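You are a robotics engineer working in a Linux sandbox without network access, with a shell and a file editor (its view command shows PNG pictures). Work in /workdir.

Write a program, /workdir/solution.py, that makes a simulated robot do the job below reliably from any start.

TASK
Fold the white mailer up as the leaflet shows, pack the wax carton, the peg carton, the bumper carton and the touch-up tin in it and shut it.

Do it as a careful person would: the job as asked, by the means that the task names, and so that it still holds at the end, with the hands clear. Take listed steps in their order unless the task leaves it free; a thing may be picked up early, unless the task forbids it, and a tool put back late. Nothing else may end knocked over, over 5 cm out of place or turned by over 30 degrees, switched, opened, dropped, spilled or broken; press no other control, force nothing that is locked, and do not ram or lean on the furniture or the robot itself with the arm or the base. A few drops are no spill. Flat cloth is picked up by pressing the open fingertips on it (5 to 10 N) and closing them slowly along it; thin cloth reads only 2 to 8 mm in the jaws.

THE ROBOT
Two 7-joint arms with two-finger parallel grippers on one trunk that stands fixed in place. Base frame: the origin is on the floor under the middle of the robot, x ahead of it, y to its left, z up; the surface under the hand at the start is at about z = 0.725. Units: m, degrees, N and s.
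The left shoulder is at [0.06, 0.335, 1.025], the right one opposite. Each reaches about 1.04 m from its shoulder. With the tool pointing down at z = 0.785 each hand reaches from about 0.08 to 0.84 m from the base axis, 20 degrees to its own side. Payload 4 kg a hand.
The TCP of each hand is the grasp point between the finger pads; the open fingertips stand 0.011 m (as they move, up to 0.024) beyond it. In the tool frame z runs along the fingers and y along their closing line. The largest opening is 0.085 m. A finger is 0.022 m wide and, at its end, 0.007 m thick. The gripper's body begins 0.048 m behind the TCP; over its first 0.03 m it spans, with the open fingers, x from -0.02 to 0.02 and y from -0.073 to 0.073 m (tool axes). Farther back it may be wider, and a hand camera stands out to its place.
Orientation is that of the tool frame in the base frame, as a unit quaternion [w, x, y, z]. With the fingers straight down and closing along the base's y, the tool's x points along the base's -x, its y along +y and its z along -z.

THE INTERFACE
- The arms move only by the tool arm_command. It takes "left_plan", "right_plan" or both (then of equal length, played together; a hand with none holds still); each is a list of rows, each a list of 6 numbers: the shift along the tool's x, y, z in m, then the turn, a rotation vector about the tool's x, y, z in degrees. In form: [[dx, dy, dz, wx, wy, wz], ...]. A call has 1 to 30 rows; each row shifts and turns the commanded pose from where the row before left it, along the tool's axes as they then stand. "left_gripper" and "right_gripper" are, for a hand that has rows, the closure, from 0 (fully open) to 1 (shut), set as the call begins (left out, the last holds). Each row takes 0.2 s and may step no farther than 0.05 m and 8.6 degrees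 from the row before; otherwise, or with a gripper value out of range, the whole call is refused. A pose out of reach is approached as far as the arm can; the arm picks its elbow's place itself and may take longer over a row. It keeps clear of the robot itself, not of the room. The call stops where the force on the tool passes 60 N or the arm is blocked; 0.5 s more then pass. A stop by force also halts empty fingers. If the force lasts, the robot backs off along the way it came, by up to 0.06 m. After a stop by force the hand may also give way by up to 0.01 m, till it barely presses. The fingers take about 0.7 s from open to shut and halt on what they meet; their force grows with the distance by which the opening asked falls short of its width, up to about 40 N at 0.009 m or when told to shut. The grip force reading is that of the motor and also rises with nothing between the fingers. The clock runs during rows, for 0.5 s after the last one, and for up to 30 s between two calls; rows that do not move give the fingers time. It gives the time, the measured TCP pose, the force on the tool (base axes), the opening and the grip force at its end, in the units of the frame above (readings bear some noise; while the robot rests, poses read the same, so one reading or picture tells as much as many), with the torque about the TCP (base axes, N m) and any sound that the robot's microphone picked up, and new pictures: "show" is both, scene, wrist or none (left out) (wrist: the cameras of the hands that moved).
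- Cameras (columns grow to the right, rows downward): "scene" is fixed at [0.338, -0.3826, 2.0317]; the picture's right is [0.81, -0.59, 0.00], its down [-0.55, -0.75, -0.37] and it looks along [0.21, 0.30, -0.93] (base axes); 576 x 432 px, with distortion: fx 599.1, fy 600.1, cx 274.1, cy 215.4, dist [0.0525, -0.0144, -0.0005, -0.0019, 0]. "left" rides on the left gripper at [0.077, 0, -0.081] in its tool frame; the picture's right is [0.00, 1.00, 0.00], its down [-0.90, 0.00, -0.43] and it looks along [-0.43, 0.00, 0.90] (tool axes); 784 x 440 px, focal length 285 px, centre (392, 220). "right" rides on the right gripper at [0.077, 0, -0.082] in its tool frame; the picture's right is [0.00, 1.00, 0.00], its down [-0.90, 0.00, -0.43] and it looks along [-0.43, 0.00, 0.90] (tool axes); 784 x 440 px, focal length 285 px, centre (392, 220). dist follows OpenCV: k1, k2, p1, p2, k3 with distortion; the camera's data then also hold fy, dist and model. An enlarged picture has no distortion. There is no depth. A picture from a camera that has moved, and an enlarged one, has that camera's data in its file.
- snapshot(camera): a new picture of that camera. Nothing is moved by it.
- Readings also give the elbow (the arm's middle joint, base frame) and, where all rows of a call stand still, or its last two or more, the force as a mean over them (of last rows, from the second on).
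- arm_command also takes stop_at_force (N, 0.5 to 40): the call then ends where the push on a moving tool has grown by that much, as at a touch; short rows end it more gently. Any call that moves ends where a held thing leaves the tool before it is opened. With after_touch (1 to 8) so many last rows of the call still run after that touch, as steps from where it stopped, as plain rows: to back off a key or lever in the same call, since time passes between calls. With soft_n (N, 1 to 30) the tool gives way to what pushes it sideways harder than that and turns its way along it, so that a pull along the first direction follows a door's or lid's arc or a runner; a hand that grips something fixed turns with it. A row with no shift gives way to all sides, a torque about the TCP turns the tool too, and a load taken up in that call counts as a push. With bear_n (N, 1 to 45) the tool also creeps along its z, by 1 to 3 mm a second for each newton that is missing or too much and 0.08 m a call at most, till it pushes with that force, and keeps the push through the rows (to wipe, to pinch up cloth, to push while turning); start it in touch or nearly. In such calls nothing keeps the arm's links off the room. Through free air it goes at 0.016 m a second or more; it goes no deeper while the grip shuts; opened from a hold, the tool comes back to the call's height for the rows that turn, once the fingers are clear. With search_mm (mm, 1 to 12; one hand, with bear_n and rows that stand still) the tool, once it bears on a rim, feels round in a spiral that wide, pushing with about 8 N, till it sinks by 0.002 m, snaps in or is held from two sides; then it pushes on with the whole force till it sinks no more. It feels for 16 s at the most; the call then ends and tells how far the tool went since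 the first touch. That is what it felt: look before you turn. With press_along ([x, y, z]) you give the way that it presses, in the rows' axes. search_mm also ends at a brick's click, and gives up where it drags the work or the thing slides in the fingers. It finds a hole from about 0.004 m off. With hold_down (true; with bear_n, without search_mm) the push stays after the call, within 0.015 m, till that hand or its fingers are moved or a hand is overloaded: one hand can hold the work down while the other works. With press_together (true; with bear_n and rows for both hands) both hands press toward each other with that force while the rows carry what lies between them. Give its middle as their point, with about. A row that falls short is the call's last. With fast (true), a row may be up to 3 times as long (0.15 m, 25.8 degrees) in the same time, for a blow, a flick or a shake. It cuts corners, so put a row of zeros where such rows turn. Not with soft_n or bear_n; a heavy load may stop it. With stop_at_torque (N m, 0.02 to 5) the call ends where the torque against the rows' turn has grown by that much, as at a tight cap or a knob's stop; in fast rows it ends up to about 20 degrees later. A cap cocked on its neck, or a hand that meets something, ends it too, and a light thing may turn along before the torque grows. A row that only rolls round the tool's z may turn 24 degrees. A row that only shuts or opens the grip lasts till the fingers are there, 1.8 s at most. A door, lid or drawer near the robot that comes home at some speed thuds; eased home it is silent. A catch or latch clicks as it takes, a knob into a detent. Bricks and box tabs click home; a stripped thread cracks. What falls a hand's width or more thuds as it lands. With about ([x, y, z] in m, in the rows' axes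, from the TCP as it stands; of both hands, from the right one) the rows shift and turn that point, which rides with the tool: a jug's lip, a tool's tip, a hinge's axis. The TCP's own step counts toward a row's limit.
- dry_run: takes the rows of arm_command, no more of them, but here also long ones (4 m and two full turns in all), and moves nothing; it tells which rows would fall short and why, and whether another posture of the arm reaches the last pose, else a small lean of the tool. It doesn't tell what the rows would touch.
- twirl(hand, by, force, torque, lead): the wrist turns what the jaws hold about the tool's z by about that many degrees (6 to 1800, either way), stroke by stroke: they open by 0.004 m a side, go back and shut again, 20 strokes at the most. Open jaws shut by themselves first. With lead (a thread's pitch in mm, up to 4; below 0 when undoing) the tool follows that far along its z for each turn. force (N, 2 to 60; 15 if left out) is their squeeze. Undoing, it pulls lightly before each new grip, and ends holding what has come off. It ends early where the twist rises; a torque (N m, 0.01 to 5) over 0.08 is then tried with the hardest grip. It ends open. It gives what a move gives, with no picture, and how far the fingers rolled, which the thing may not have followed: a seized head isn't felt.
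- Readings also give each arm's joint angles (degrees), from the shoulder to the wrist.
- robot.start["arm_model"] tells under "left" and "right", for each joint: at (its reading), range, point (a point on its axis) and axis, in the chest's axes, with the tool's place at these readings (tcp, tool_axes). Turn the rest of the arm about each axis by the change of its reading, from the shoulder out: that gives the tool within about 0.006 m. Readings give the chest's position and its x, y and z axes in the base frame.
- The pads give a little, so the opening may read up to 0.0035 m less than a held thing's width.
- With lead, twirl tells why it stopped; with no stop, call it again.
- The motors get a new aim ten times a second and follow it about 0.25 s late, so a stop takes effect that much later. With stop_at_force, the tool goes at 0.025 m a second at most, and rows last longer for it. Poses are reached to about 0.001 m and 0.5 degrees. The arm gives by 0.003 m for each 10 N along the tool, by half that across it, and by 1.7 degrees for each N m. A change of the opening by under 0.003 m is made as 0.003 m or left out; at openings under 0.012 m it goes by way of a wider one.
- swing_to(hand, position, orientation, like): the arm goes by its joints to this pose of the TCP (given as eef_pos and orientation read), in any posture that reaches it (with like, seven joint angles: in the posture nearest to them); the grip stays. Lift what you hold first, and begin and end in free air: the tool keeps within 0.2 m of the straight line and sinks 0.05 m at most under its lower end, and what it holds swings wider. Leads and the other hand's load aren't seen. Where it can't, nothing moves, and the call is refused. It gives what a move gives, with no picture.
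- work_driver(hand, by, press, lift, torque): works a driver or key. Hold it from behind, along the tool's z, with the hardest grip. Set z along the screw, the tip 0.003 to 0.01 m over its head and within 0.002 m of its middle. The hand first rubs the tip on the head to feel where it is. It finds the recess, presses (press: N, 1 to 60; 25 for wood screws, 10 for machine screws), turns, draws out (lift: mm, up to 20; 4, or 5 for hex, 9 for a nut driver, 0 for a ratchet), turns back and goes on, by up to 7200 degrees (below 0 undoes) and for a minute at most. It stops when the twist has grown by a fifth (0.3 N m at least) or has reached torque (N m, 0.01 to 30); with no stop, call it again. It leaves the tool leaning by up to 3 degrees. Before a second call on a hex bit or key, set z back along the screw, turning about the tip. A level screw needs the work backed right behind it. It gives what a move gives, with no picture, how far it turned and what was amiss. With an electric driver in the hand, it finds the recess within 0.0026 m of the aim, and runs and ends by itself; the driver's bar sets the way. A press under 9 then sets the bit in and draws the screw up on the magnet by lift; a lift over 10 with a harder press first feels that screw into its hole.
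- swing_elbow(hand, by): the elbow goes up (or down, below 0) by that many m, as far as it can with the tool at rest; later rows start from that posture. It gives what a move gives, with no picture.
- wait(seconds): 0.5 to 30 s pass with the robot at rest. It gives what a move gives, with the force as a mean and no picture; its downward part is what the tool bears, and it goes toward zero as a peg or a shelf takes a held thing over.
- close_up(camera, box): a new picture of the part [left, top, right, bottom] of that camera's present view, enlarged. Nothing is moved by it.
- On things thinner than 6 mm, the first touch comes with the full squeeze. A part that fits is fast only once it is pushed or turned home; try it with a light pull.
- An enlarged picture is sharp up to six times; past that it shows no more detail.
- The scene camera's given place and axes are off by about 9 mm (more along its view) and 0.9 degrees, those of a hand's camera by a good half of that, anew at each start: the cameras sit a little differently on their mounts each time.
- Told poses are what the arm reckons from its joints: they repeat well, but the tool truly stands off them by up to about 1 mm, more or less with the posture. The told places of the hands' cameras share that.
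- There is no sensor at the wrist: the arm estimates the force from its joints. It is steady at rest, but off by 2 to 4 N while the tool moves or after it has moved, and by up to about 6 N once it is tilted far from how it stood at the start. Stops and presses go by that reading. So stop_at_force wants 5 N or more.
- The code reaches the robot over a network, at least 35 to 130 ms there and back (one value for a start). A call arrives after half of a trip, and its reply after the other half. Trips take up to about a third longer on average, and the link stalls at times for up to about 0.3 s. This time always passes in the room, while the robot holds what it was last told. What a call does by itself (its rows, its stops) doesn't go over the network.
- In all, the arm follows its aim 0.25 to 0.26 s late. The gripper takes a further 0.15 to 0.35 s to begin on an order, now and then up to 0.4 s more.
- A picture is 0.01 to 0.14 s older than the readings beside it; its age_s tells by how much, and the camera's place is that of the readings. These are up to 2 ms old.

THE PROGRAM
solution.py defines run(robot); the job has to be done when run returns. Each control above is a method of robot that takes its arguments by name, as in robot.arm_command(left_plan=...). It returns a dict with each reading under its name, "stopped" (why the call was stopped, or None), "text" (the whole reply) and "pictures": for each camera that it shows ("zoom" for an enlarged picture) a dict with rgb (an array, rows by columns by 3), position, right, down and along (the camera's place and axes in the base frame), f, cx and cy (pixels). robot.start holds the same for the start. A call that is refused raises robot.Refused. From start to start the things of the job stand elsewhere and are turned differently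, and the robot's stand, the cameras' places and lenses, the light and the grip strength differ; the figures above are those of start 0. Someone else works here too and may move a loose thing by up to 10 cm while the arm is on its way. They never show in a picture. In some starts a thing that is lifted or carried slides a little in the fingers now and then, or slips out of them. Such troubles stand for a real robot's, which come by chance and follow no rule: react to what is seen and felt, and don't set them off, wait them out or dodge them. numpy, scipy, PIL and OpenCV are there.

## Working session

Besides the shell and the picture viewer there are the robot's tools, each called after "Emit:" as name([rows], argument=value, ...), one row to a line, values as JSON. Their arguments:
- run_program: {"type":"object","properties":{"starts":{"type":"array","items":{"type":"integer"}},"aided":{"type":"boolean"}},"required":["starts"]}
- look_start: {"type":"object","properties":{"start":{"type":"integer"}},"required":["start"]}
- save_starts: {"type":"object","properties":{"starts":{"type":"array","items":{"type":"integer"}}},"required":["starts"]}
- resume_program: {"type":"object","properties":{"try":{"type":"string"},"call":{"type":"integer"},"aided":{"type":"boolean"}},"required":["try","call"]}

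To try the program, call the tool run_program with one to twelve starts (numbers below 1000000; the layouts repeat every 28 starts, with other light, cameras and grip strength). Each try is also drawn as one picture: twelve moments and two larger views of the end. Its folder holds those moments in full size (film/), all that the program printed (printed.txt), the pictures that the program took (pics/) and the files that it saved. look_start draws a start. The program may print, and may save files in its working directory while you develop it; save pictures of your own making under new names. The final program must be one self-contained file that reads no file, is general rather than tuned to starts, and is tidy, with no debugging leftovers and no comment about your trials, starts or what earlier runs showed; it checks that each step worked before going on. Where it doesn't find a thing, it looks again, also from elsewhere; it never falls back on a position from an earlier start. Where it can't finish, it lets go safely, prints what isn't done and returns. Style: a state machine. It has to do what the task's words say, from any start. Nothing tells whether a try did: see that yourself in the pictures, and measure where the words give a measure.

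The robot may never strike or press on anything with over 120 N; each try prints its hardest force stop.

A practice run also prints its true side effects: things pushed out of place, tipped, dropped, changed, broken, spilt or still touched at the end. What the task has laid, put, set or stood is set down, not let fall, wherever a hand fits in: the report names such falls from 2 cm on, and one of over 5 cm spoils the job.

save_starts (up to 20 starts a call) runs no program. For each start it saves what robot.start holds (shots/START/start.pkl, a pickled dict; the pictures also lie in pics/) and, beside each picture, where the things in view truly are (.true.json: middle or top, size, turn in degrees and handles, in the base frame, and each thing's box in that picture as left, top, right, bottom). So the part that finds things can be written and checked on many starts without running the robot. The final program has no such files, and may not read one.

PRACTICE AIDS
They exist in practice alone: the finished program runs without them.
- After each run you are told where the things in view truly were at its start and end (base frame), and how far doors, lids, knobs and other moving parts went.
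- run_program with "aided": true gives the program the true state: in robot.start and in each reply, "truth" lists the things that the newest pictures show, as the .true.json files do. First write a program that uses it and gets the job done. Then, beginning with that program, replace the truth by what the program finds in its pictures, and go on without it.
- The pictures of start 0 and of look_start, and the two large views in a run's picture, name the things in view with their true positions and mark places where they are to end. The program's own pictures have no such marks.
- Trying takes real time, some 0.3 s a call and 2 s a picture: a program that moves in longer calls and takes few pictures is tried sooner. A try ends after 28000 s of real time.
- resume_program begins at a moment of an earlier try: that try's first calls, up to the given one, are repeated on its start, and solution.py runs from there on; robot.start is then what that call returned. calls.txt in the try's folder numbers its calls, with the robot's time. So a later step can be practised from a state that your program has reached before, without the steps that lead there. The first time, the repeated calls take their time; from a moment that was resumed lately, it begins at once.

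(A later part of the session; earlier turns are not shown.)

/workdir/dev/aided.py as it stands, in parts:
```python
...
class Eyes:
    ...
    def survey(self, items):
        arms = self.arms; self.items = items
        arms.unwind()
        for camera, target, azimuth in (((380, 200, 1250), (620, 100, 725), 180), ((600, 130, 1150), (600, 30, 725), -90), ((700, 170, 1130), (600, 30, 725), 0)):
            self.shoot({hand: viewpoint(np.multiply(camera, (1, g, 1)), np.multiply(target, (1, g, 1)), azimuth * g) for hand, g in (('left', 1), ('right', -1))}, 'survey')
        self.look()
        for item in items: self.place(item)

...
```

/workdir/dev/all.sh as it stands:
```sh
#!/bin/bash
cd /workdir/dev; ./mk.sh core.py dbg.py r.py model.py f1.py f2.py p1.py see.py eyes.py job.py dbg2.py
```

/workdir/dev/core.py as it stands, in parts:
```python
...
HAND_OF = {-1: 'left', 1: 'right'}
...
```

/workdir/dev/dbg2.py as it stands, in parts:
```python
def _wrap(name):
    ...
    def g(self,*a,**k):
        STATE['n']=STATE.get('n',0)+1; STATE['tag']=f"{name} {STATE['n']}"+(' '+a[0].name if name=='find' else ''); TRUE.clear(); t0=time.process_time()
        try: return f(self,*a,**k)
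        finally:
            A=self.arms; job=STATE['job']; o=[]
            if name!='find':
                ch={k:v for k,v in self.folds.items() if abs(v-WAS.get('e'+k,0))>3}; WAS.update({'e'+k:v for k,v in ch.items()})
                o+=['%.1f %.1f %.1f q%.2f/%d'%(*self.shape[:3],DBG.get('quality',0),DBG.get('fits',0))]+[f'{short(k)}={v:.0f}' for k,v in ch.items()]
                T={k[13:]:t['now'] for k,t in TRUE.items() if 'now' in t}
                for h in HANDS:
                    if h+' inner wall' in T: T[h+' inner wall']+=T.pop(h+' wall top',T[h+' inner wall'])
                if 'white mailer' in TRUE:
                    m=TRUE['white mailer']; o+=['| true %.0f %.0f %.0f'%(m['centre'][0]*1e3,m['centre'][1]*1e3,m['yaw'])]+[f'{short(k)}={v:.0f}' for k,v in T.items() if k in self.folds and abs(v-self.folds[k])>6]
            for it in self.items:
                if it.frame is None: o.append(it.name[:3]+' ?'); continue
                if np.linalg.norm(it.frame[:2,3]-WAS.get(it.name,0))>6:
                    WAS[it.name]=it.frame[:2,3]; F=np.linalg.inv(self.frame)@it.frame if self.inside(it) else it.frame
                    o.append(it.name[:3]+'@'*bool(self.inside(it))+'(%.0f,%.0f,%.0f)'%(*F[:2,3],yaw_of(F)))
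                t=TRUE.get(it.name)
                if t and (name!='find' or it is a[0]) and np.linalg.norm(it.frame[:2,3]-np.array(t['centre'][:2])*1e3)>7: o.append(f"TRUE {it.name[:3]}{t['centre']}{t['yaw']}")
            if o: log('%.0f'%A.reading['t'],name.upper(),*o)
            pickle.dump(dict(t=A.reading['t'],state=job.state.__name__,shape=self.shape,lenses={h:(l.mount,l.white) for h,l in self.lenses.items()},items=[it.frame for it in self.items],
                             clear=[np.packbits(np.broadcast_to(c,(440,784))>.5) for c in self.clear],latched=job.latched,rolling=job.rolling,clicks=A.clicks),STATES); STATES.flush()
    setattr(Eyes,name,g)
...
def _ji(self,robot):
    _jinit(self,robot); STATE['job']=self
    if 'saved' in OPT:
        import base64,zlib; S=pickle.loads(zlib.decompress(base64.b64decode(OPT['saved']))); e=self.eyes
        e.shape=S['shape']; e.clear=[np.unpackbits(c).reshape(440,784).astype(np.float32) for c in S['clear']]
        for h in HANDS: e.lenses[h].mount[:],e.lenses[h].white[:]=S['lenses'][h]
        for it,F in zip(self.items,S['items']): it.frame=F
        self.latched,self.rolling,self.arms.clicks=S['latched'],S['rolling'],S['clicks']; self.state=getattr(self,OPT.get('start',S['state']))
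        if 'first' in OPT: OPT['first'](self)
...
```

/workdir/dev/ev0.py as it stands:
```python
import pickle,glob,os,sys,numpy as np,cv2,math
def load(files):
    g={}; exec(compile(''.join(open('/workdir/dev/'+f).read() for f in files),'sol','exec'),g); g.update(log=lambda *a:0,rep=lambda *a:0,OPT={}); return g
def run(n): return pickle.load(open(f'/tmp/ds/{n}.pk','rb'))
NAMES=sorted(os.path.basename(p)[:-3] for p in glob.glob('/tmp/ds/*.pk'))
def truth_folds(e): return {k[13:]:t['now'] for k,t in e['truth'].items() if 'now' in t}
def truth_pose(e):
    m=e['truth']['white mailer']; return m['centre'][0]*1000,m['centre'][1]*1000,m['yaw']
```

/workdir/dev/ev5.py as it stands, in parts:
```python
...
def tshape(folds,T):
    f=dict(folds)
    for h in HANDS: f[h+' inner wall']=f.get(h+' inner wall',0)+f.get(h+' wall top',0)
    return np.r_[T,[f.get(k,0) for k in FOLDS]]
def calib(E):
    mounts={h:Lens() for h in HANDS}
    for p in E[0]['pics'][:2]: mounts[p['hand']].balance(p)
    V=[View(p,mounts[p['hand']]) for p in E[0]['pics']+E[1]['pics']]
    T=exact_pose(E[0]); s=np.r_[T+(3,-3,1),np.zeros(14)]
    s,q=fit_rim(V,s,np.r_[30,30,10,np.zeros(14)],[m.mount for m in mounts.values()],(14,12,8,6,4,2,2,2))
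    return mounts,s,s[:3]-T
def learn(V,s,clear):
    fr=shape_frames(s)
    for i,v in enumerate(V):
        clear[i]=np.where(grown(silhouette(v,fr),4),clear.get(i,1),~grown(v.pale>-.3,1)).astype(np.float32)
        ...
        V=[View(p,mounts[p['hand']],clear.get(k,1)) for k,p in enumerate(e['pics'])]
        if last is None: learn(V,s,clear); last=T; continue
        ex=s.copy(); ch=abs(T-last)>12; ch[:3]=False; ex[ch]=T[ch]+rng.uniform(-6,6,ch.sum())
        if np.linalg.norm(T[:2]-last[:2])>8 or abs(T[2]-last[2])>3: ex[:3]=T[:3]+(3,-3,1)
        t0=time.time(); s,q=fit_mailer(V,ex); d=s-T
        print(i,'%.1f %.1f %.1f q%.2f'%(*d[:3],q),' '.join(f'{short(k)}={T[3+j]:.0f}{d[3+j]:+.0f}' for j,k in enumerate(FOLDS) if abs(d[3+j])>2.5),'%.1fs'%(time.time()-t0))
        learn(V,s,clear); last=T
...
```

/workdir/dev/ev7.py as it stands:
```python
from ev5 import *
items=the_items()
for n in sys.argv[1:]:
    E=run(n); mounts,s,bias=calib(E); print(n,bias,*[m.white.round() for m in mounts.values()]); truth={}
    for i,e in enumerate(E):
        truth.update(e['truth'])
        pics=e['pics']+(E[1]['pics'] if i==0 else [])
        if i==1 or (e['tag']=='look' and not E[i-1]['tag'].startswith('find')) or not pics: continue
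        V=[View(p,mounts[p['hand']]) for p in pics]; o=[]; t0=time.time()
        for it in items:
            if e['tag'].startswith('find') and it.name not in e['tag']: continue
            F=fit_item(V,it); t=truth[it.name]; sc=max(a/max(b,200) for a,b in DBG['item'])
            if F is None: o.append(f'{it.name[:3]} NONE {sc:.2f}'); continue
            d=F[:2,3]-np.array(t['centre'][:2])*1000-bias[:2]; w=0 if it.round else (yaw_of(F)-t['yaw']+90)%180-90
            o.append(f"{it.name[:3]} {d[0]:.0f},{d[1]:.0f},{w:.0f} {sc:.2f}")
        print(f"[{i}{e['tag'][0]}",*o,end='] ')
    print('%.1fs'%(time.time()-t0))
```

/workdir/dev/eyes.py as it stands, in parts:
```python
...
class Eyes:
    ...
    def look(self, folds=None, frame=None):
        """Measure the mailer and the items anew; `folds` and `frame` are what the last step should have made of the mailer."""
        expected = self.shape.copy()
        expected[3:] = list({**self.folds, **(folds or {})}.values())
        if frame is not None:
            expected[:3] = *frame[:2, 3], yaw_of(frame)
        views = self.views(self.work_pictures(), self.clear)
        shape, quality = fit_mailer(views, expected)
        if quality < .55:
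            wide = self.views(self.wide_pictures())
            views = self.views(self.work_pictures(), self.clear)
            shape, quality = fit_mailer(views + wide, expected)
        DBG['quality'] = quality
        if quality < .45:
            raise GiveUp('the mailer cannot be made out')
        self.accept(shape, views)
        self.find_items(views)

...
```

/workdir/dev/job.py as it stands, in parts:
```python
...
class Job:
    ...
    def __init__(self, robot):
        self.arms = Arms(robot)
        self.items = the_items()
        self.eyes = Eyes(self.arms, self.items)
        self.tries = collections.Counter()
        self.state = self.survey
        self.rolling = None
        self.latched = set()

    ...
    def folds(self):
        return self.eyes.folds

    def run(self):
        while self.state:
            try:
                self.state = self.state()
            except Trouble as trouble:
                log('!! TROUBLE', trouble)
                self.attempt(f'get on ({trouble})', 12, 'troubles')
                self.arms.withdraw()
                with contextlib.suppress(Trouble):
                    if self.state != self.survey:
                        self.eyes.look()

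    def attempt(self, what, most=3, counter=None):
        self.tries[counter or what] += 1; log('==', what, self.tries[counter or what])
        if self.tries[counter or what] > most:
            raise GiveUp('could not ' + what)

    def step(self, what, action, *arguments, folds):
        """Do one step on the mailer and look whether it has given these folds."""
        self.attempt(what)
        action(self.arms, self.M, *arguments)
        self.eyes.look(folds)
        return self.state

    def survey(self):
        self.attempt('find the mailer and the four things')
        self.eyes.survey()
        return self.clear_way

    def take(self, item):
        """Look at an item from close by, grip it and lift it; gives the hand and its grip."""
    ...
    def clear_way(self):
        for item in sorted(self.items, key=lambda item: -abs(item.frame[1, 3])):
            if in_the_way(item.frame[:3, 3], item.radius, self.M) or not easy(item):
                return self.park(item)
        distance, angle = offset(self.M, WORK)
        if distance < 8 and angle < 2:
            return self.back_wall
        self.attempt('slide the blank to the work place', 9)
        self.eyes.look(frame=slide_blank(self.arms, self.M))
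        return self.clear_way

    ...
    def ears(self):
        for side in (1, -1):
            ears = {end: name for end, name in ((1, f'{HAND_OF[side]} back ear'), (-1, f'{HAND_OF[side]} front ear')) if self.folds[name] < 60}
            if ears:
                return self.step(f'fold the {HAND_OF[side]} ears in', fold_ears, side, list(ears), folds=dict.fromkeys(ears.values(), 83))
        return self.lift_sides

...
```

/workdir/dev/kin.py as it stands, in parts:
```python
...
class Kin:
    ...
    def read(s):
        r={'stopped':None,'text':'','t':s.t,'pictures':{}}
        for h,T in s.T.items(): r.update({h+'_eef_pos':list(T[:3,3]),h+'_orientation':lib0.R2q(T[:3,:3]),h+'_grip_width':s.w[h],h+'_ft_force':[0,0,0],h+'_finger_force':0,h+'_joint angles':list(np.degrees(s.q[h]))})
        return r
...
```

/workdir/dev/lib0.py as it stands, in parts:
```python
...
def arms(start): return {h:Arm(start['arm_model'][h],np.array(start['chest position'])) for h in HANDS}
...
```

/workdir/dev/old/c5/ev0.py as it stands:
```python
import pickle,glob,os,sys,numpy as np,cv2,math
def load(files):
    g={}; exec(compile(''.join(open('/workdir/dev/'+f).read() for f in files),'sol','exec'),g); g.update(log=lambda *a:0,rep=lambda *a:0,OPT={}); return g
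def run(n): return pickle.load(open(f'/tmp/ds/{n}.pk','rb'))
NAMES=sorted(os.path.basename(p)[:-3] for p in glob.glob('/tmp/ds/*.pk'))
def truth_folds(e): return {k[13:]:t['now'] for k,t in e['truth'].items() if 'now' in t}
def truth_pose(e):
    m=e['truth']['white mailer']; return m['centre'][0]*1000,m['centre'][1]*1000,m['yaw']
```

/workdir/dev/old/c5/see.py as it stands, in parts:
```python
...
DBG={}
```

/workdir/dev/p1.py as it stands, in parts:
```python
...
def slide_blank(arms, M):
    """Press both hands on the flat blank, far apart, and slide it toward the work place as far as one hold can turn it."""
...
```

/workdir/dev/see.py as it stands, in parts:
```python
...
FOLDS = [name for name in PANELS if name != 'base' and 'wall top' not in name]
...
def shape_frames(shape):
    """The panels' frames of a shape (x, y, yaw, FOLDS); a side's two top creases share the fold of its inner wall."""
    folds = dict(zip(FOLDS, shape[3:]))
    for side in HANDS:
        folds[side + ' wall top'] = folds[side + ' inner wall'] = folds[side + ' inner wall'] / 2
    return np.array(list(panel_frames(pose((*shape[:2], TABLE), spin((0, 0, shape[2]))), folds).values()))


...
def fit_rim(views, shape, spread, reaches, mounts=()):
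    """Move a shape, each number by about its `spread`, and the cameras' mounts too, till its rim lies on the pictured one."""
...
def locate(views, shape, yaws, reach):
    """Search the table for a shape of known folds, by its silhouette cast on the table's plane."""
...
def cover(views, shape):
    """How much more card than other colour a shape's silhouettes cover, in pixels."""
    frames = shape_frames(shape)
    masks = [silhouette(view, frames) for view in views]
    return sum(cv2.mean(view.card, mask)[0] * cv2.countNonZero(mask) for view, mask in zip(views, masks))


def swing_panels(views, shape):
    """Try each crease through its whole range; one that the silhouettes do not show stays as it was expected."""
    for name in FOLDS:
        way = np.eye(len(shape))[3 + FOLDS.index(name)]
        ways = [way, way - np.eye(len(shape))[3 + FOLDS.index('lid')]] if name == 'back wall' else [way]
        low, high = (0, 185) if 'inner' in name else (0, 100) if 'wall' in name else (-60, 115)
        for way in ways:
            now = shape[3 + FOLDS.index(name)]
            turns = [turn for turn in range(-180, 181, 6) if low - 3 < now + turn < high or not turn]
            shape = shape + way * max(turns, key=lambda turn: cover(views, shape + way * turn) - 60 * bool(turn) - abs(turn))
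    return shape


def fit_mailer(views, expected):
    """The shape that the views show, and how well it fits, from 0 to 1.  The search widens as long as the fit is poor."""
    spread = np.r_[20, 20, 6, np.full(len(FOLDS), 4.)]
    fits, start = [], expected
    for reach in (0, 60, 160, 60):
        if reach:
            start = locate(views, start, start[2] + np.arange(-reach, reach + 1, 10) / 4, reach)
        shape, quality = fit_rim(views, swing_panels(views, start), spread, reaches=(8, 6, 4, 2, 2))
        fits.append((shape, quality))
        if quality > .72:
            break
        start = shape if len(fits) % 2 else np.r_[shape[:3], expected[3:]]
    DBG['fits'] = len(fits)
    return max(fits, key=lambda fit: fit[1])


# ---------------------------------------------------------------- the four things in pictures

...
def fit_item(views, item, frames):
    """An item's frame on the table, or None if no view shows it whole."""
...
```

```bash
cd /workdir/dev; sed -i "s/OPT={})/OPT={},DBG={})/" ev0.py; python3 - <<'E'
s=open('ev5.py').read()
s=s.replace("[m.mount for m in mounts.values()],(14,12,8,6,4,2,2,2))","(14,12,8,6,4,2,2,2),[m.mount for m in mounts.values()])")
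s=s.replace("        t0=time.time(); s,q","""        if os.environ.get('M')=='prev': ex=s.copy()
        if os.environ.get('M')=='off': ex[:3]+=rng.uniform(-1,1,3)*(70,70,20)
        if os.environ.get('M') and not ch.any() and i%3: continue
        t0=time.time(); s,q""").replace("'%.1f %.1f %.1f q%.2f'%(*d[:3],q)","'%.1f %.1f %.1f q%.2f/%d'%(*d[:3],q,DBG['fits'])").replace(">2.5),'%.1fs'%(time.time()-t0))",">9),'%.0fs'%(time.time()-t0),end=' ; ')")
open('ev5.py','w').write(s)
s=open('ev7.py').read()
s=s.replace("F=fit_item(V,it);","F=fit_item(V,it,shape_frames(tshape({k[13:]:t['now'] for k,t in truth.items() if 'now' in t},truth_pose(dict(truth=truth))+bias)));").replace("if i==1 or","if i<len(E)-16 or").replace("or not pics:","or not pics or 'find' in e['tag']:")
open('ev7.py','w').write(s)
E
(M=prev python3 ev5.py 047_start34 045_start33; echo; python3 ev7.py 047_start34 047_start36 045_start33) > /tmp/o1 2>&1 & M=off python3 ev5.py 047_start36 047_start55 >/tmp/o2 2>&1; wait; cat /tmp/o1; echo; cat /tmp/o2
```

```text
047_start34
9 0.9 -0.4 0.3 q0.73/2 BW=-0+12 L=-0-16 LLW=0-9 RBE=0-29 RLW=0-18 2s ; 12 -0.3 -0.1 0.1 q0.93/2  2s ; 13 -0.2 -0.6 0.4 q0.89/1  1s ; 14 -0.2 0.1 -0.2 q0.87/1  1s ; 15 -0.4 0.0 -0.2 q0.84/1 RFE=84-56 1s ; 16 -0.2 0.2 -0.2 q0.87/1 LFE=81-31 RFE=84-57 1s ; 17 -0.4 0.4 -0.2 q0.86/1 LFE=81-31 RFE=84-59 1s ; 18 0.5 0.1 -0.1 q0.83/1 LFE=81-30 RFE=84-58 1s ; 20 -0.1 0.6 0.2 q0.74/1 BW=75+16 LFE=90-38 LIW=179-136 RFE=84-58 1s ; 21 0.2 -0.1 0.1 q0.74/2 BW=75+16 LBE=90-16 LIW=179-127 RBE=90-14 RIW=179-138 2s ; 24 0.5 -0.5 -0.0 q0.72/1 LBE=90-17 LIW=179-125 RIW=179-134 1s ; 27 0.4 -0.3 0.1 q0.78/1 LIW=179-121 RIW=179-130 1s ; 30 0.6 -0.2 0.0 q0.75/1 LIW=179-118 RIW=179-129 1s ; 33 0.4 -0.2 0.1 q0.75/1 LBE=90-14 LIW=179-115 RIW=179-126 1s ; 34 0.3 0.0 -0.0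 q0.80/1 LBE=90-14 LIW=179-113 RIW=178-91 1s ; 35 -0.4 0.3 -0.5 q0.78/1 LBE=90-15 LIW=179-111 RIW=179-90 1s ; 36 0.3 -1.0 -0.2 q0.73/2 LBE=90-13 LIW=179-107 RBE=90-9 RIW=179-86 2s ; 37 -0.2 -1.0 0.0 q0.83/1 L=91+22 TF=89-25 LBE=90-16 LIW=179-91 RIW=179-91 1s ; 045_start33
6 -0.0 -0.0 -0.6 q0.93/3  5s ; 7 0.7 0.2 0.2 q0.86/1  2s ; 8 0.1 -0.2 -0.2 q0.87/1  1s ; 9 -0.1 -0.2 -0.1 q0.80/1 RFE=84-62 1s ; 10 0.5 0.4 -0.1 q0.89/1 BW=82-16 RFE=84-62 1s ; 11 0.4 0.6 -0.1 q0.88/1 RFE=84-63 1s ; 12 -0.2 0.1 -0.1 q0.83/1 RFE=84-62 1s ; 15 -0.4 0.1 0.3 q0.80/1 BW=65+26 LFE=90-13 LBE=90-15 LIW=179-134 RFE=84-62 1s ; 16 0.3 -0.8 -0.0 q0.72/2 BW=65+23 LBE=90-17 LIW=179-118 RIW=179-128 2s ; 19 -0.4 -0.9 -0.2 q0.75/1 LFE=90-17 LBE=90-18 LIW=179-116 RIW=179-104 1s ; 29 0.4 -0.8 0.1 q0.77/1 LIW=179-114 RIW=179-103 1s ; 30 -0.4 -0.3 -0.2 q0.73/1 LIW=179-113 RIW=179-61 1s ; 31 -0.2 -0.7 -0.4 q0.69/4 TF=59+53 LFE=90-11 LIW=179-109 RIW=179-61 6s ; 32 -13.5 1.1 0.1 q0.53/4 FW=90-11 BW=90-12 L=54+12 LOW=90+11 LIW=179-133 RIW=179-128 6s ; 
047_start34 [-1.6  0.8 -0.1] [150. 144. 134.] [196. 187. 173.]
[24l wax 2,2,-0 0.56 peg 2,-0,-1 0.54 bum -0,-1,-0 0.71 tou 1,-3,0 0.54] [27l wax 3,2,-2 0.53 peg 1,1,-4 0.64 bum -1,-1,-1 0.73 tou 1,-3,0 0.54] [30l wax 3,0,-3 0.53 peg -0,-3,-34 0.56 bum 1,0,1 0.74 tou 1,-3,0 0.54] [33l wax 3,-1,1 0.53 peg 1,-0,-1 0.64 bum 1,-1,-1 0.76 tou 5,0,0 0.54] 0.4s
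047_start36 [ 0.6  0.7 -0.1] [146. 144. 136.] [222. 213. 204.]
[23l wax 2,4,-1 0.60 peg 2,1,-1 0.80 bum -0,-1,0 0.69 tou 0,-2,0 0.64] [26l wax 1,4,0 0.61 peg 0,1,-2 0.64 bum -1,-1,1 0.72 tou -0,-2,0 0.64] [29l wax 2,5,2 0.58 peg -0,1,-1 0.67 bum 1,1,0 0.73 tou -0,-2,0 0.63] [32l wax 1,5,2 0.55 peg 1,2,-1 0.68 bum 2,1,1 0.72 tou 5,1,0 0.58] 0.4s
045_start33 [ 1.3  0.8 -0.1] [158. 159. 157.] [166. 168. 169.]
[19l wax 2,4,-1 0.55 peg 1,-2,-2 0.51 bum 1,-1,0 0.67 tou 2,-2,0 0.59] [22l wax 2,4,0 0.56 peg 3,-3,-18 0.59 bum 1,-1,-0 0.67 tou 2,-2,0 0.59] [25l wax 2,4,-1 0.55 peg 2,-4,-29 0.59 bum 0,0,3 0.70 tou 2,-2,0 0.60] [28l wax 2,4,3 0.54 peg 0,-16,-2 0.56 bum 1,0,3 0.69 tou 5,2,0 0.57] 0.4s

047_start36
6 -0.9 0.1 0.3 q0.88/2 TF=-0+11 2s ; 9 -0.5 0.1 0.2 q0.97/2  2s ; 10 -0.1 0.3 -0.6 q0.94/2 RFE=0+33 2s ; 11 0.3 0.8 0.2 q0.96/3  6s ; 12 -0.2 0.3 -0.6 q0.88/1 LFE=-38+37 RFE=-38+43 1s ; 13 -0.2 -0.1 -0.5 q0.78/3 FW=81+16 LFE=-38+39 9s ; 14 -0.5 0.0 -0.5 q0.75/2 FW=81+16 BW=82-11 LFE=84-72 RFE=80-82 2s ; 15 -0.9 0.7 -0.4 q0.85/3 LFE=84-70 RFE=80-71 5s ; 17 -0.5 -0.1 -0.3 q0.82/3 LFE=84-70 RFE=80-71 5s ; 18 -0.6 0.0 -0.3 q0.87/3 LFE=84-69 RFE=82-73 4s ; 19 -0.8 0.3 0.2 q0.82/2 BW=72+19 RFE=82-30 RBE=87-87 2s ; 20 -0.5 0.1 -0.1 q0.73/4 BW=72+19 LBE=90-17 RBE=90-15 6s ; 23 -0.4 0.2 -0.2 q0.83/3 LBE=90-18 4s ; 33 -0.7 0.7 -0.2 q0.81/2 LFE=90-17 LBE=90-19 RIW=179-62 2s ; 34 -0.2 -0.3 -0.4 q0.81/3 RIW=179-62 4s ; 35 0.1 0.9 -0.5 q0.79/2 TF=59+55 RBE=90-14 RIW=179-135 2s ; 047_start55
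6 -0.6 0.3 -0.4 q0.89/2 RFE=0+27 RBE=0-33 2s ; 8 -0.3 0.1 0.3 q0.94/2  2s ; 9 -0.4 0.6 -0.3 q0.87/2  2s ; 10 -0.2 0.7 0.6 q0.86/3  4s ; 11 -0.8 0.5 -0.3 q0.86/2 LFE=-38+72 RBE=82-16 2s ; 12 -0.1 0.4 -0.0 q0.72/2 BW=82-12 LFE=-37+38 LBE=68+26 RFE=84-35 RBE=81-63 2s ; 13 -0.2 0.3 -0.0 q0.87/2 BW=82-12 RFE=84-35 2s ; 14 -0.1 0.4 0.1 q0.85/2 LFE=81-25 RFE=84-35 2s ; 15 0.2 -0.3 0.1 q0.73/2 TF=0-30 LFE=81-65 LBE=68-18 LOW=0+40 RFE=84-75 2s ; 
```

```bash
cd /workdir/dev; python3 - <<'E'
s=open('see.py').read()
a=s.index('def swing_panels(')
b=s.index('# ---------------------------------------------------------------- the four things in pictures')
s=s[:a]+'''def swing_panels(views, shape):
    """Try each crease through its whole range; one that the silhouettes do not show stays as it was expected."""
    ways = dict(zip(FOLDS, np.eye(len(shape))[3:]))
    for name, way in [*ways.items(), ('back wall', ways['back wall'] - ways['lid'])]:
        low, high = (-3, 183) if 'inner' in name else (-3, 93) if 'wall' in name else (-60, 93)
        turns = [turn for turn in range(-180, 181, 6) if low < shape @ ways[name] + turn < high or not turn]
        shape = shape + way * max(turns, key=lambda turn: cover(views, shape + way * turn) - 60 * bool(turn) - abs(turn))
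    return shape


def fit_mailer(views, expected, former):
    """The shape that the views show, and how well it fits, from 0 to 1.  The search widens where it is not as expected."""
    def fit(start):
        return fit_rim(views, swing_panels(views, start), np.r_[20, 20, 6, np.full(len(FOLDS), 4.)], (8, 6, 4, 2, 2))

    shape, quality = fit(expected); DBG['fits'] = 1
    if quality > .72 and np.linalg.norm(shape[:2] - expected[:2]) < 4 and max(abs(shape - expected)[2:]) < 20:
        return shape, quality
    starts = [locate(views, start, start[2] + np.arange(-40, 41, 4), 160) for start in np.unique([expected, former], axis=0)]
    shape = max([shape, *(fit(start)[0] for start in starts)], key=lambda shape: cover(views, shape))
    fits = [fit(np.r_[shape[:3], start[3:]]) for start in (expected, former, shape)]; DBG['fits'] = 2
    return max(fits, key=lambda fit: cover(views, fit[0]) - 2 * np.sum(abs(fit[0] - expected)[3:]))


'''+s[b:]
open('see.py','w').write(s)
s=open('eyes.py').read()
s=s.replace("fit_mailer(views, expected)","fit_mailer(views, expected, self.shape)").replace("fit_mailer(views + wide, expected)","fit_mailer(views + wide, expected, self.shape)")
open('eyes.py','w').write(s)
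s=open('job.py').read()
s=s.replace("""        self.attempt(what)
        action(self.arms, self.M, *arguments)
        self.eyes.look(folds)
        return self.state
""","""        self.attempt(what)
        self.hoped = folds
        action(self.arms, self.M, *arguments)
        self.done.add(what)
        self.look()
        return self.state

    def look(self, frame=None):
        self.eyes.look(self.hoped, frame)
        self.hoped = {}
""").replace("self.eyes.look()","self.look()").replace("self.eyes.look(frame=slide_blank(self.arms, self.M))","self.look(slide_blank(self.arms, self.M))")
s=s.replace("        self.rolling = None\n","        self.hoped, self.done = {}, set()\n        self.rolling = None\n")
s=s.replace("""            ears = {end: name for end, name in ((1, f'{HAND_OF[side]} back ear'), (-1, f'{HAND_OF[side]} front ear')) if self.folds[name] < 60}
            if ears:
                return self.step(f'fold the {HAND_OF[side]} ears in', fold_ears, side, list(ears), folds=dict.fromkeys(ears.values(), 83))""","""            what = f'fold the {HAND_OF[side]} ears in'
            ears = {end: name for end, name in ((1, f'{HAND_OF[side]} back ear'), (-1, f'{HAND_OF[side]} front ear'))
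                    if self.folds[name] < 60 or what not in self.done}
            if ears:
                return self.step(what, fold_ears, side, list(ears), folds=dict.fromkeys(ears.values(), 83))""")
open('job.py','w').write(s)
s=open('dbg2.py').read()
s=s.replace("latched=job.latched,","latched=job.latched,done=job.done,").replace("self.latched,self.rolling,self.arms.clicks=","self.done=S['done']; self.latched,self.rolling,self.arms.clicks=")
open('dbg2.py','w').write(s)
s=open('ev5.py').read()
s=s.replace("        if os.environ.get('M')=='prev': ex=s.copy()\n","""        former=s.copy()
        if os.environ.get('M')=='next':
            f2=dict(folds); nx=next((x for x in E[i+1:] if x['tag']=='look'),e); f2.update(truth_folds(nx)); T2=tshape(f2,T[:3]); c2=abs(T2-T)>25; former=ex.copy(); ex[c2]=T2[c2]; ch=c2
            if i==32 and '33' in n: ex=last.copy(); former=last.copy(); ex[3+FOLDS.index('lid')]=90; ex[3+FOLDS.index('tuck flap')]=90; ch[:]=True
""").replace("fit_mailer(V,ex)","fit_mailer(V,ex,former)").replace("and i%3: continue","and i%5: s=T; last=T; learn(V,s,clear); continue").replace("learn(V,s,clear); last=T\n","learn(V,s,clear); last=T\n        if os.environ.get('M'): s=T.copy()\n")
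open('ev5.py','w').write(s)
E
(M=next python3 ev5.py 047_start34 045_start33) > /tmp/o1 2>&1 & M=off python3 ev5.py 047_start36 047_start55 >/tmp/o2 2>&1; wait; cat /tmp/o1; echo; cat /tmp/o2
```

```text
047_start34
10 0.8 -0.3 -0.4 q0.93/1  1s ; 11 -0.4 -0.2 0.0 q0.95/2  7s ; 12 -0.2 -0.1 0.1 q0.96/2  7s ; 13 -0.1 -0.5 0.4 q0.91/2  7s ; 14 -0.2 0.1 -0.2 q0.88/2  7s ; 15 -0.4 0.0 -0.2 q0.86/2  6s ; 16 -0.2 0.2 -0.2 q0.89/2  7s ; 17 -0.3 0.5 -0.2 q0.88/2  6s ; 19 -0.0 -0.3 0.2 q0.84/2  7s ; 20 -0.1 0.6 0.2 q0.80/2 BW=75+16 7s ; 30 0.6 -0.4 0.1 q0.78/1  1s ; 33 0.5 -0.2 0.1 q0.78/2  7s ; 34 0.3 -0.2 0.0 q0.77/2  7s ; 35 -0.2 0.3 -0.6 q0.75/2  7s ; 36 0.4 -0.8 -0.2 q0.78/2  7s ; 045_start33
5 0.2 -0.1 0.4 q0.96/2  7s ; 6 -0.0 -0.0 -0.6 q0.93/2  7s ; 7 0.8 0.3 0.2 q0.87/2  7s ; 8 0.1 -0.1 -0.2 q0.87/2  7s ; 9 -0.0 -0.2 -0.1 q0.82/2  7s ; 10 0.5 0.3 -0.1 q0.89/2 BW=82-16 7s ; 11 0.3 0.5 -0.1 q0.88/2  7s ; 14 0.4 0.7 0.3 q0.90/2  7s ; 15 -0.4 -0.1 0.3 q0.82/2 BW=65+26 LBE=90-18 7s ; 25 0.4 -0.1 -0.1 q0.76/1  1s ; 28 0.5 -0.2 -0.1 q0.78/2  7s ; 29 0.4 -1.0 0.1 q0.78/2  7s ; 30 -0.3 -0.4 -0.2 q0.76/2  7s ; 31 -0.1 -0.6 -0.4 q0.73/2  7s ; 32 -0.0 -0.5 0.3 q0.87/2 RLW=90-19 7s ; 
047_start36
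5 -0.8 0.3 -0.2 q0.96/2  6s ; 10 -0.1 0.4 -0.6 q0.97/2  7s ; 11 0.2 0.8 0.2 q0.96/2  7s ; 12 -0.3 0.2 -0.5 q0.92/2  6s ; 13 -0.2 -0.1 -0.5 q0.90/2  7s ; 14 -0.5 0.0 -0.5 q0.89/2 BW=82-10 7s ; 15 -0.9 0.7 -0.4 q0.89/2  6s ; 17 -0.5 -0.1 -0.3 q0.82/2  6s ; 19 -0.7 0.2 0.2 q0.87/2 BW=72+19 7s ; 20 -0.5 0.1 -0.1 q0.84/2 BW=72+19 7s ; 23 -0.3 0.3 -0.2 q0.86/2  7s ; 33 -0.7 0.7 -0.2 q0.86/2  7s ; 34 -0.2 -0.3 -0.4 q0.85/2  6s ; 35 0.2 0.9 -0.6 q0.86/2  7s ; 047_start55
8 -0.3 0.1 0.2 q0.96/2  7s ; 9 -0.4 0.6 -0.4 q0.90/2  7s ; 10 -0.2 0.7 0.6 q0.88/2  7s ; 11 -0.7 0.4 -0.4 q0.88/2  7s ; 12 0.1 0.2 0.0 q0.84/2 BW=82-11 7s ; 13 -0.1 0.3 0.0 q0.88/2 BW=82-11 LFE=81-21 7s ; 14 -0.1 0.4 0.1 q0.87/2  7s ; 15 0.1 -0.2 0.1 q0.86/2 LOW=0+41 7s ; 
```

```bash
cd /workdir/dev; ./all.sh; python3 -m pyflakes ../solution.py 2>/dev/null | head
```

```text
built
```

Emit:
run_program(starts=[57,58,60], aided=true)

```text
start 57: the program ran to its end; ended at 970 s after 499 calls; force stops 0; side effects: none; picture: runs/050_start57/film.png
truly, at the start (base frame, m): white mailer middle [0.584, -0.089, 0.726], turned -73.0 degrees; wax carton middle [0.865, 0.287, 0.733], turned -156.0 degrees; white mailer inside top [0.588, -0.088, 0.728], turned -73.0 degrees; peg carton middle [0.566, 0.379, 0.735], turned -83.0 degrees; bumper carton middle [0.773, -0.268, 0.734], turned -5.0 degrees; touch-up tin middle [0.58, -0.433, 0.737], turned 56.0 degrees; white mailer right front ear middle [0.529, -0.247, 0.726], turned to -0.0 degrees (shut 90.0, open 0.0); white mailer left inner wall middle [0.521, 0.118, 0.726], turned to 0.0 degrees (shut 90.0, open 0.0); white mailer front wall middle [0.488, -0.118, 0.726], turned to 0.0 degrees (shut 90.0, open 0.0); white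 mailer left wall top middle [0.531, 0.083, 0.726], turned to 0.0 degrees (shut 90.0, open 0.0); white mailer right outer wall middle [0.626, -0.225, 0.726], turned to 0.0 degrees (shut 90.0, open 0.0); white mailer right wall top middle [0.637, -0.261, 0.726], turned to 0.0 degrees (shut 90.0, open 0.0); white mailer left outer wall middle [0.542, 0.047, 0.726], turned to 0.0 degrees (shut 90.0, open 0.0); white mailer right inner wall middle [0.648, -0.296, 0.726], turned to 0.0 degrees (shut 90.0, open 0.0); white mailer left back ear middle [0.64, 0.069, 0.726], turned to 0.0 degrees (shut 90.0, open 0.0); white mailer left front ear middle [0.45, 0.011, 0.726], turned to -0.0 degrees (shut 90.0, open 0.0)
truly, at the end (base frame, m): white mailer left wall top middle [0.526, 0.113, 0.794], turned to 92.7 degrees (shut 90.0, open 0.0); white mailer right wall top middle [0.527, -0.097, 0.794], turned to 93.6 degrees (shut 90.0, open 0.0); white mailer lid middle [0.526, 0.008, 0.792], turned to 90.9 degrees (shut 90.0, open 0.0); white mailer left lid wing middle [0.526, 0.105, 0.767], turned to 90.5 degrees (shut 90.0, open 0.0); white mailer right lid wing middle [0.527, -0.089, 0.767], turned to 90.3 degrees (shut 90.0, open 0.0); white mailer left outer wall middle [0.526, 0.117, 0.761], turned to 89.6 degrees (shut 90.0, open 0.0); white mailer left inner wall middle [0.526, 0.11, 0.761], turned to 86.7 degrees (shut 90.0, open 0.0); white mailer right outer wall middle [0.527, -0.1, 0.761], turned to 89.6 degrees (shut 90.0, open 0.0); white mailer right inner wall middle [0.527, -0.093, 0.761], turned to 85.8 degrees (shut 90.0, open 0.0); white mailer front wall middle [0.459, 0.008, 0.76], turned to 89.2 degrees (shut 90.0, open 0.0); white mailer tuck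 flap middle [0.462, 0.008, 0.759], turned to 88.7 degrees (shut 90.0, open 0.0); white mailer back wall middle [0.592, 0.009, 0.761], turned to 91.1 degrees (shut 90.0, open 0.0)
truly, parts that move: white mailer right front ear turns from 90 (shut) to 0 (open) degrees: -0 at the start, -76.6 to 160 on the way, 89.6 at the end; white mailer left inner wall turns from 90 (shut) to 0 (open) degrees: 0 at the start, 0 to 109.2 on the way, 86.7 at the end; white mailer front wall turns from 90 (shut) to 0 (open) degrees: 0 at the start, 0 to 160.9 on the way, 89.2 at the end; white mailer left wall top turns from 90 (shut) to 0 (open) degrees: 0 at the start, -0.1 to 98.5 on the way, 92.7 at the end; white mailer right outer wall turns from 90 (shut) to 0 (open) degrees: 0 at the start, -0.2 to 90.4 on the way, 89.6 at the end; white mailer right wall top turns from 90 (shut) to 0 (open) degrees: 0 at the start, -0.1 to 98.8 on the way, 93.6 at the end; white mailer left outer wall turns from 90 (shut) to 0 (open) degrees: 0 at the start, -0.4 to 90.4 on the way, 89.6 at the end; white mailer right inner wall turns from 90 (shut) to 0 (open) degrees: 0 at the start, 0 to 108.1 on the way, 85.8 at the end

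start 58: the program ran to its end; ended at 381 s after 225 calls; force stops 0; side effects: none; picture: runs/050_start58/film.png
truly, at the start (base frame, m): white mailer middle [0.55, -0.07, 0.726], turned -118.0 degrees; wax carton middle [0.815, 0.138, 0.733], turned 136.0 degrees; white mailer inside top [0.554, -0.072, 0.728], turned -118.0 degrees; peg carton middle [0.497, 0.251, 0.735], turned 133.0 degrees; bumper carton middle [0.776, -0.394, 0.734], turned 71.0 degrees; touch-up tin middle [0.533, -0.356, 0.737], turned -3.0 degrees; white mailer right inner wall middle [0.449, -0.262, 0.726], turned to 0.0 degrees (shut 90.0, open 0.0); white mailer right back ear middle [0.575, -0.236, 0.726], turned to 0.0 degrees (shut 90.0, open 0.0); white mailer right wall top middle [0.466, -0.229, 0.726], turned to 0.0 degrees (shut 90.0, open 0.0); white mailer right outer wall middle [0.484, -0.196, 0.726], turned to 0.0 degrees (shut 90.0, open 0.0); white mailer right lid wing middle [0.67, -0.272, 0.726], turned to 0.0 degrees (shut 90.0, open 0.0); white mailer left front ear middle [0.525, 0.096, 0.726], turned to -0.0 degrees (shut 90.0, open 0.0); white mailer front wall middle [0.462, -0.023, 0.726], turned to 0.0 degrees (shut 90.0, open 0.0); white mailer right front ear middle [0.399, -0.143, 0.726], turned to -0.0 degrees (shut 90.0, open 0.0); white mailer left outer wall middle [0.617, 0.056, 0.726], turned to 0.0 degrees (shut 90.0, open 0.0); white mailer back wall middle [0.639, -0.117, 0.726], turned to -0.0 degrees (shut 90.0, open 0.0)
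truly, at the end (base frame, m): white mailer middle [0.55, -0.07, 0.726], turned -118.0 degrees; wax carton middle [0.815, 0.138, 0.733], turned 136.0 degrees; white mailer inside top [0.554, -0.072, 0.728], turned -118.0 degrees; peg carton middle [0.497, 0.251, 0.735], turned 133.0 degrees; bumper carton middle [0.776, -0.394, 0.734], turned 71.0 degrees; touch-up tin middle [0.533, -0.356, 0.737], turned -3.0 degrees; white mailer right front ear middle [0.399, -0.143, 0.726], turned to -0.0 degrees (shut 90.0, open 0.0); white mailer right outer wall middle [0.484, -0.196, 0.726], turned to 0.0 degrees (shut 90.0, open 0.0); white mailer left front ear middle [0.525, 0.096, 0.726], turned to -0.0 degrees (shut 90.0, open 0.0); white mailer front wall middle [0.462, -0.023, 0.726], turned to 0.0 degrees (shut 90.0, open 0.0); white mailer right wall top middle [0.466, -0.229, 0.726], turned to 0.0 degrees (shut 90.0, open 0.0); white mailer right inner wall middle [0.449, -0.262, 0.726], turned to 0.0 degrees (shut 90.0, open 0.0); white mailer right back ear middle [0.575, -0.236, 0.726], turned to 0.0 degrees (shut 90.0, open 0.0); white mailer left outer wall middle [0.617, 0.056, 0.726], turned to 0.0 degrees (shut 90.0, open 0.0); white mailer left wall top middle [0.634, 0.089, 0.726], turned to 0.0 degrees (shut 90.0, open 0.0); white mailer back wall middle [0.639, -0.117, 0.726], turned to -0.0 degrees (shut 90.0, open 0.0)
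truly, parts that move: white mailer right inner wall turns from 90 (shut) to 0 (open) degrees: 0 at the start, 0 to 0 on the way, 0 at the end; white mailer right back ear turns from 90 (shut) to 0 (open) degrees: 0 at the start, 0 to 0 on the way, 0 at the end; white mailer right wall top turns from 90 (shut) to 0 (open) degrees: 0 at the start, 0 to 0 on the way, 0 at the end; white mailer right outer wall turns from 90 (shut) to 0 (open) degrees: 0 at the start, 0 to 0 on the way, 0 at the end; white mailer right lid wing turns from 90 (shut) to 0 (open) degrees: 0 at the start, 0 to 0 on the way, 0 at the end; white mailer left front ear turns from 90 (shut) to 0 (open) degrees: -0 at the start, -0 to -0 on the way, -0 at the end; white mailer front wall turns from 90 (shut) to 0 (open) degrees: 0 at the start, 0 to 0 on the way, 0 at the end; white mailer right front ear turns from 90 (shut) to 0 (open) degrees: -0 at the start, -0 to -0 on the way, -0 at the end
Not done: could not set aside the peg carton

start 60: the program ran to its end; ended at 1006 s after 519 calls; force stops 0; side effects: none; picture: runs/050_start60/film.png
truly, at the start (base frame, m): white mailer middle [0.554, -0.059, 0.726], turned -98.0 degrees; wax carton middle [0.681, 0.274, 0.733], turned -143.0 degrees; white mailer inside top [0.558, -0.06, 0.728], turned -98.0 degrees; peg carton middle [0.844, 0.191, 0.735], turned -162.0 degrees; bumper carton middle [0.62, -0.351, 0.734], turned -82.0 degrees; touch-up tin middle [0.729, -0.304, 0.737], turned 33.0 degrees; white mailer right wall top middle [0.53, -0.238, 0.726], turned to 0.0 degrees (shut 90.0, open 0.0); white mailer right inner wall middle [0.525, -0.274, 0.726], turned to 0.0 degrees (shut 90.0, open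 0.0); white mailer right outer wall middle [0.535, -0.201, 0.726], turned to 0.0 degrees (shut 90.0, open 0.0); white mailer right back ear middle [0.634, -0.206, 0.726], turned to 0.0 degrees (shut 90.0, open 0.0); white mailer right front ear middle [0.438, -0.18, 0.726], turned to -0.0 degrees (shut 90.0, open 0.0); white mailer right lid wing middle [0.736, -0.207, 0.726], turned to 0.0 degrees (shut 90.0, open 0.0); white mailer back wall middle [0.654, -0.073, 0.726], turned to -0.0 degrees (shut 90.0, open 0.0); white mailer front wall middle [0.454, -0.046, 0.726], turned to 0.0 degrees (shut 90.0, open 0.0); white mailer lid middle [0.752, -0.086, 0.726], turned to -0.0 degrees (shut 90.0, open 0.0); white mailer left inner wall middle [0.583, 0.155, 0.726], turned to 0.0 degrees (shut 90.0, open 0.0)
truly, at the end (base frame, m): white mailer right wall top middle [0.519, -0.108, 0.794], turned to 92.0 degrees (shut 90.0, open 0.0); white mailer left wall top middle [0.528, 0.103, 0.794], turned to 92.3 degrees (shut 90.0, open 0.0); white mailer lid middle [0.524, -0.003, 0.792], turned to 90.9 degrees (shut 90.0, open 0.0); white mailer right lid wing middle [0.519, -0.099, 0.767], turned to 90.4 degrees (shut 90.0, open 0.0); white mailer left lid wing middle [0.528, 0.094, 0.767], turned to 90.4 degrees (shut 90.0, open 0.0); white mailer right outer wall middle [0.519, -0.111, 0.761], turned to 89.6 degrees (shut 90.0, open 0.0); white mailer right inner wall middle [0.519, -0.104, 0.761], turned to 87.4 degrees (shut 90.0, open 0.0); white mailer left outer wall middle [0.528, 0.106, 0.761], turned to 89.6 degrees (shut 90.0, open 0.0); white mailer left inner wall middle [0.528, 0.099, 0.761], turned to 87.1 degrees (shut 90.0, open 0.0); white mailer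 front wall middle [0.457, 0.0, 0.76], turned to 89.2 degrees (shut 90.0, open 0.0); white mailer tuck flap middle [0.46, 0.0, 0.759], turned to 88.7 degrees (shut 90.0, open 0.0); white mailer back wall middle [0.589, -0.005, 0.761], turned to 91.1 degrees (shut 90.0, open 0.0)
truly, parts that move: white mailer right wall top turns from 90 (shut) to 0 (open) degrees: 0 at the start, -0.1 to 98.5 on the way, 92 at the end; white mailer right inner wall turns from 90 (shut) to 0 (open) degrees: 0 at the start, 0 to 109.2 on the way, 87.4 at the end; white mailer right outer wall turns from 90 (shut) to 0 (open) degrees: 0 at the start, -0.3 to 90.4 on the way, 89.6 at the end; white mailer right back ear turns from 90 (shut) to 0 (open) degrees: 0 at the start, -78.9 to 156 on the way, 89.6 at the end; white mailer right front ear turns from 90 (shut) to 0 (open) degrees: -0 at the start, -77.2 to 157.3 on the way, 89.6 at the end; white mailer right lid wing turns from 90 (shut) to 0 (open) degrees: 0 at the start, -19.2 to 172 on the way, 90.4 at the end; white mailer back wall turns from 90 (shut) to 0 (open) degrees: -0 at the start, -0 to 162 on the way, 91.1 at the end; white mailer front wall turns from 90 (shut) to 0 (open) degrees: 0 at the start, 0 to 161.1 on the way, 89.2 at the end
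```

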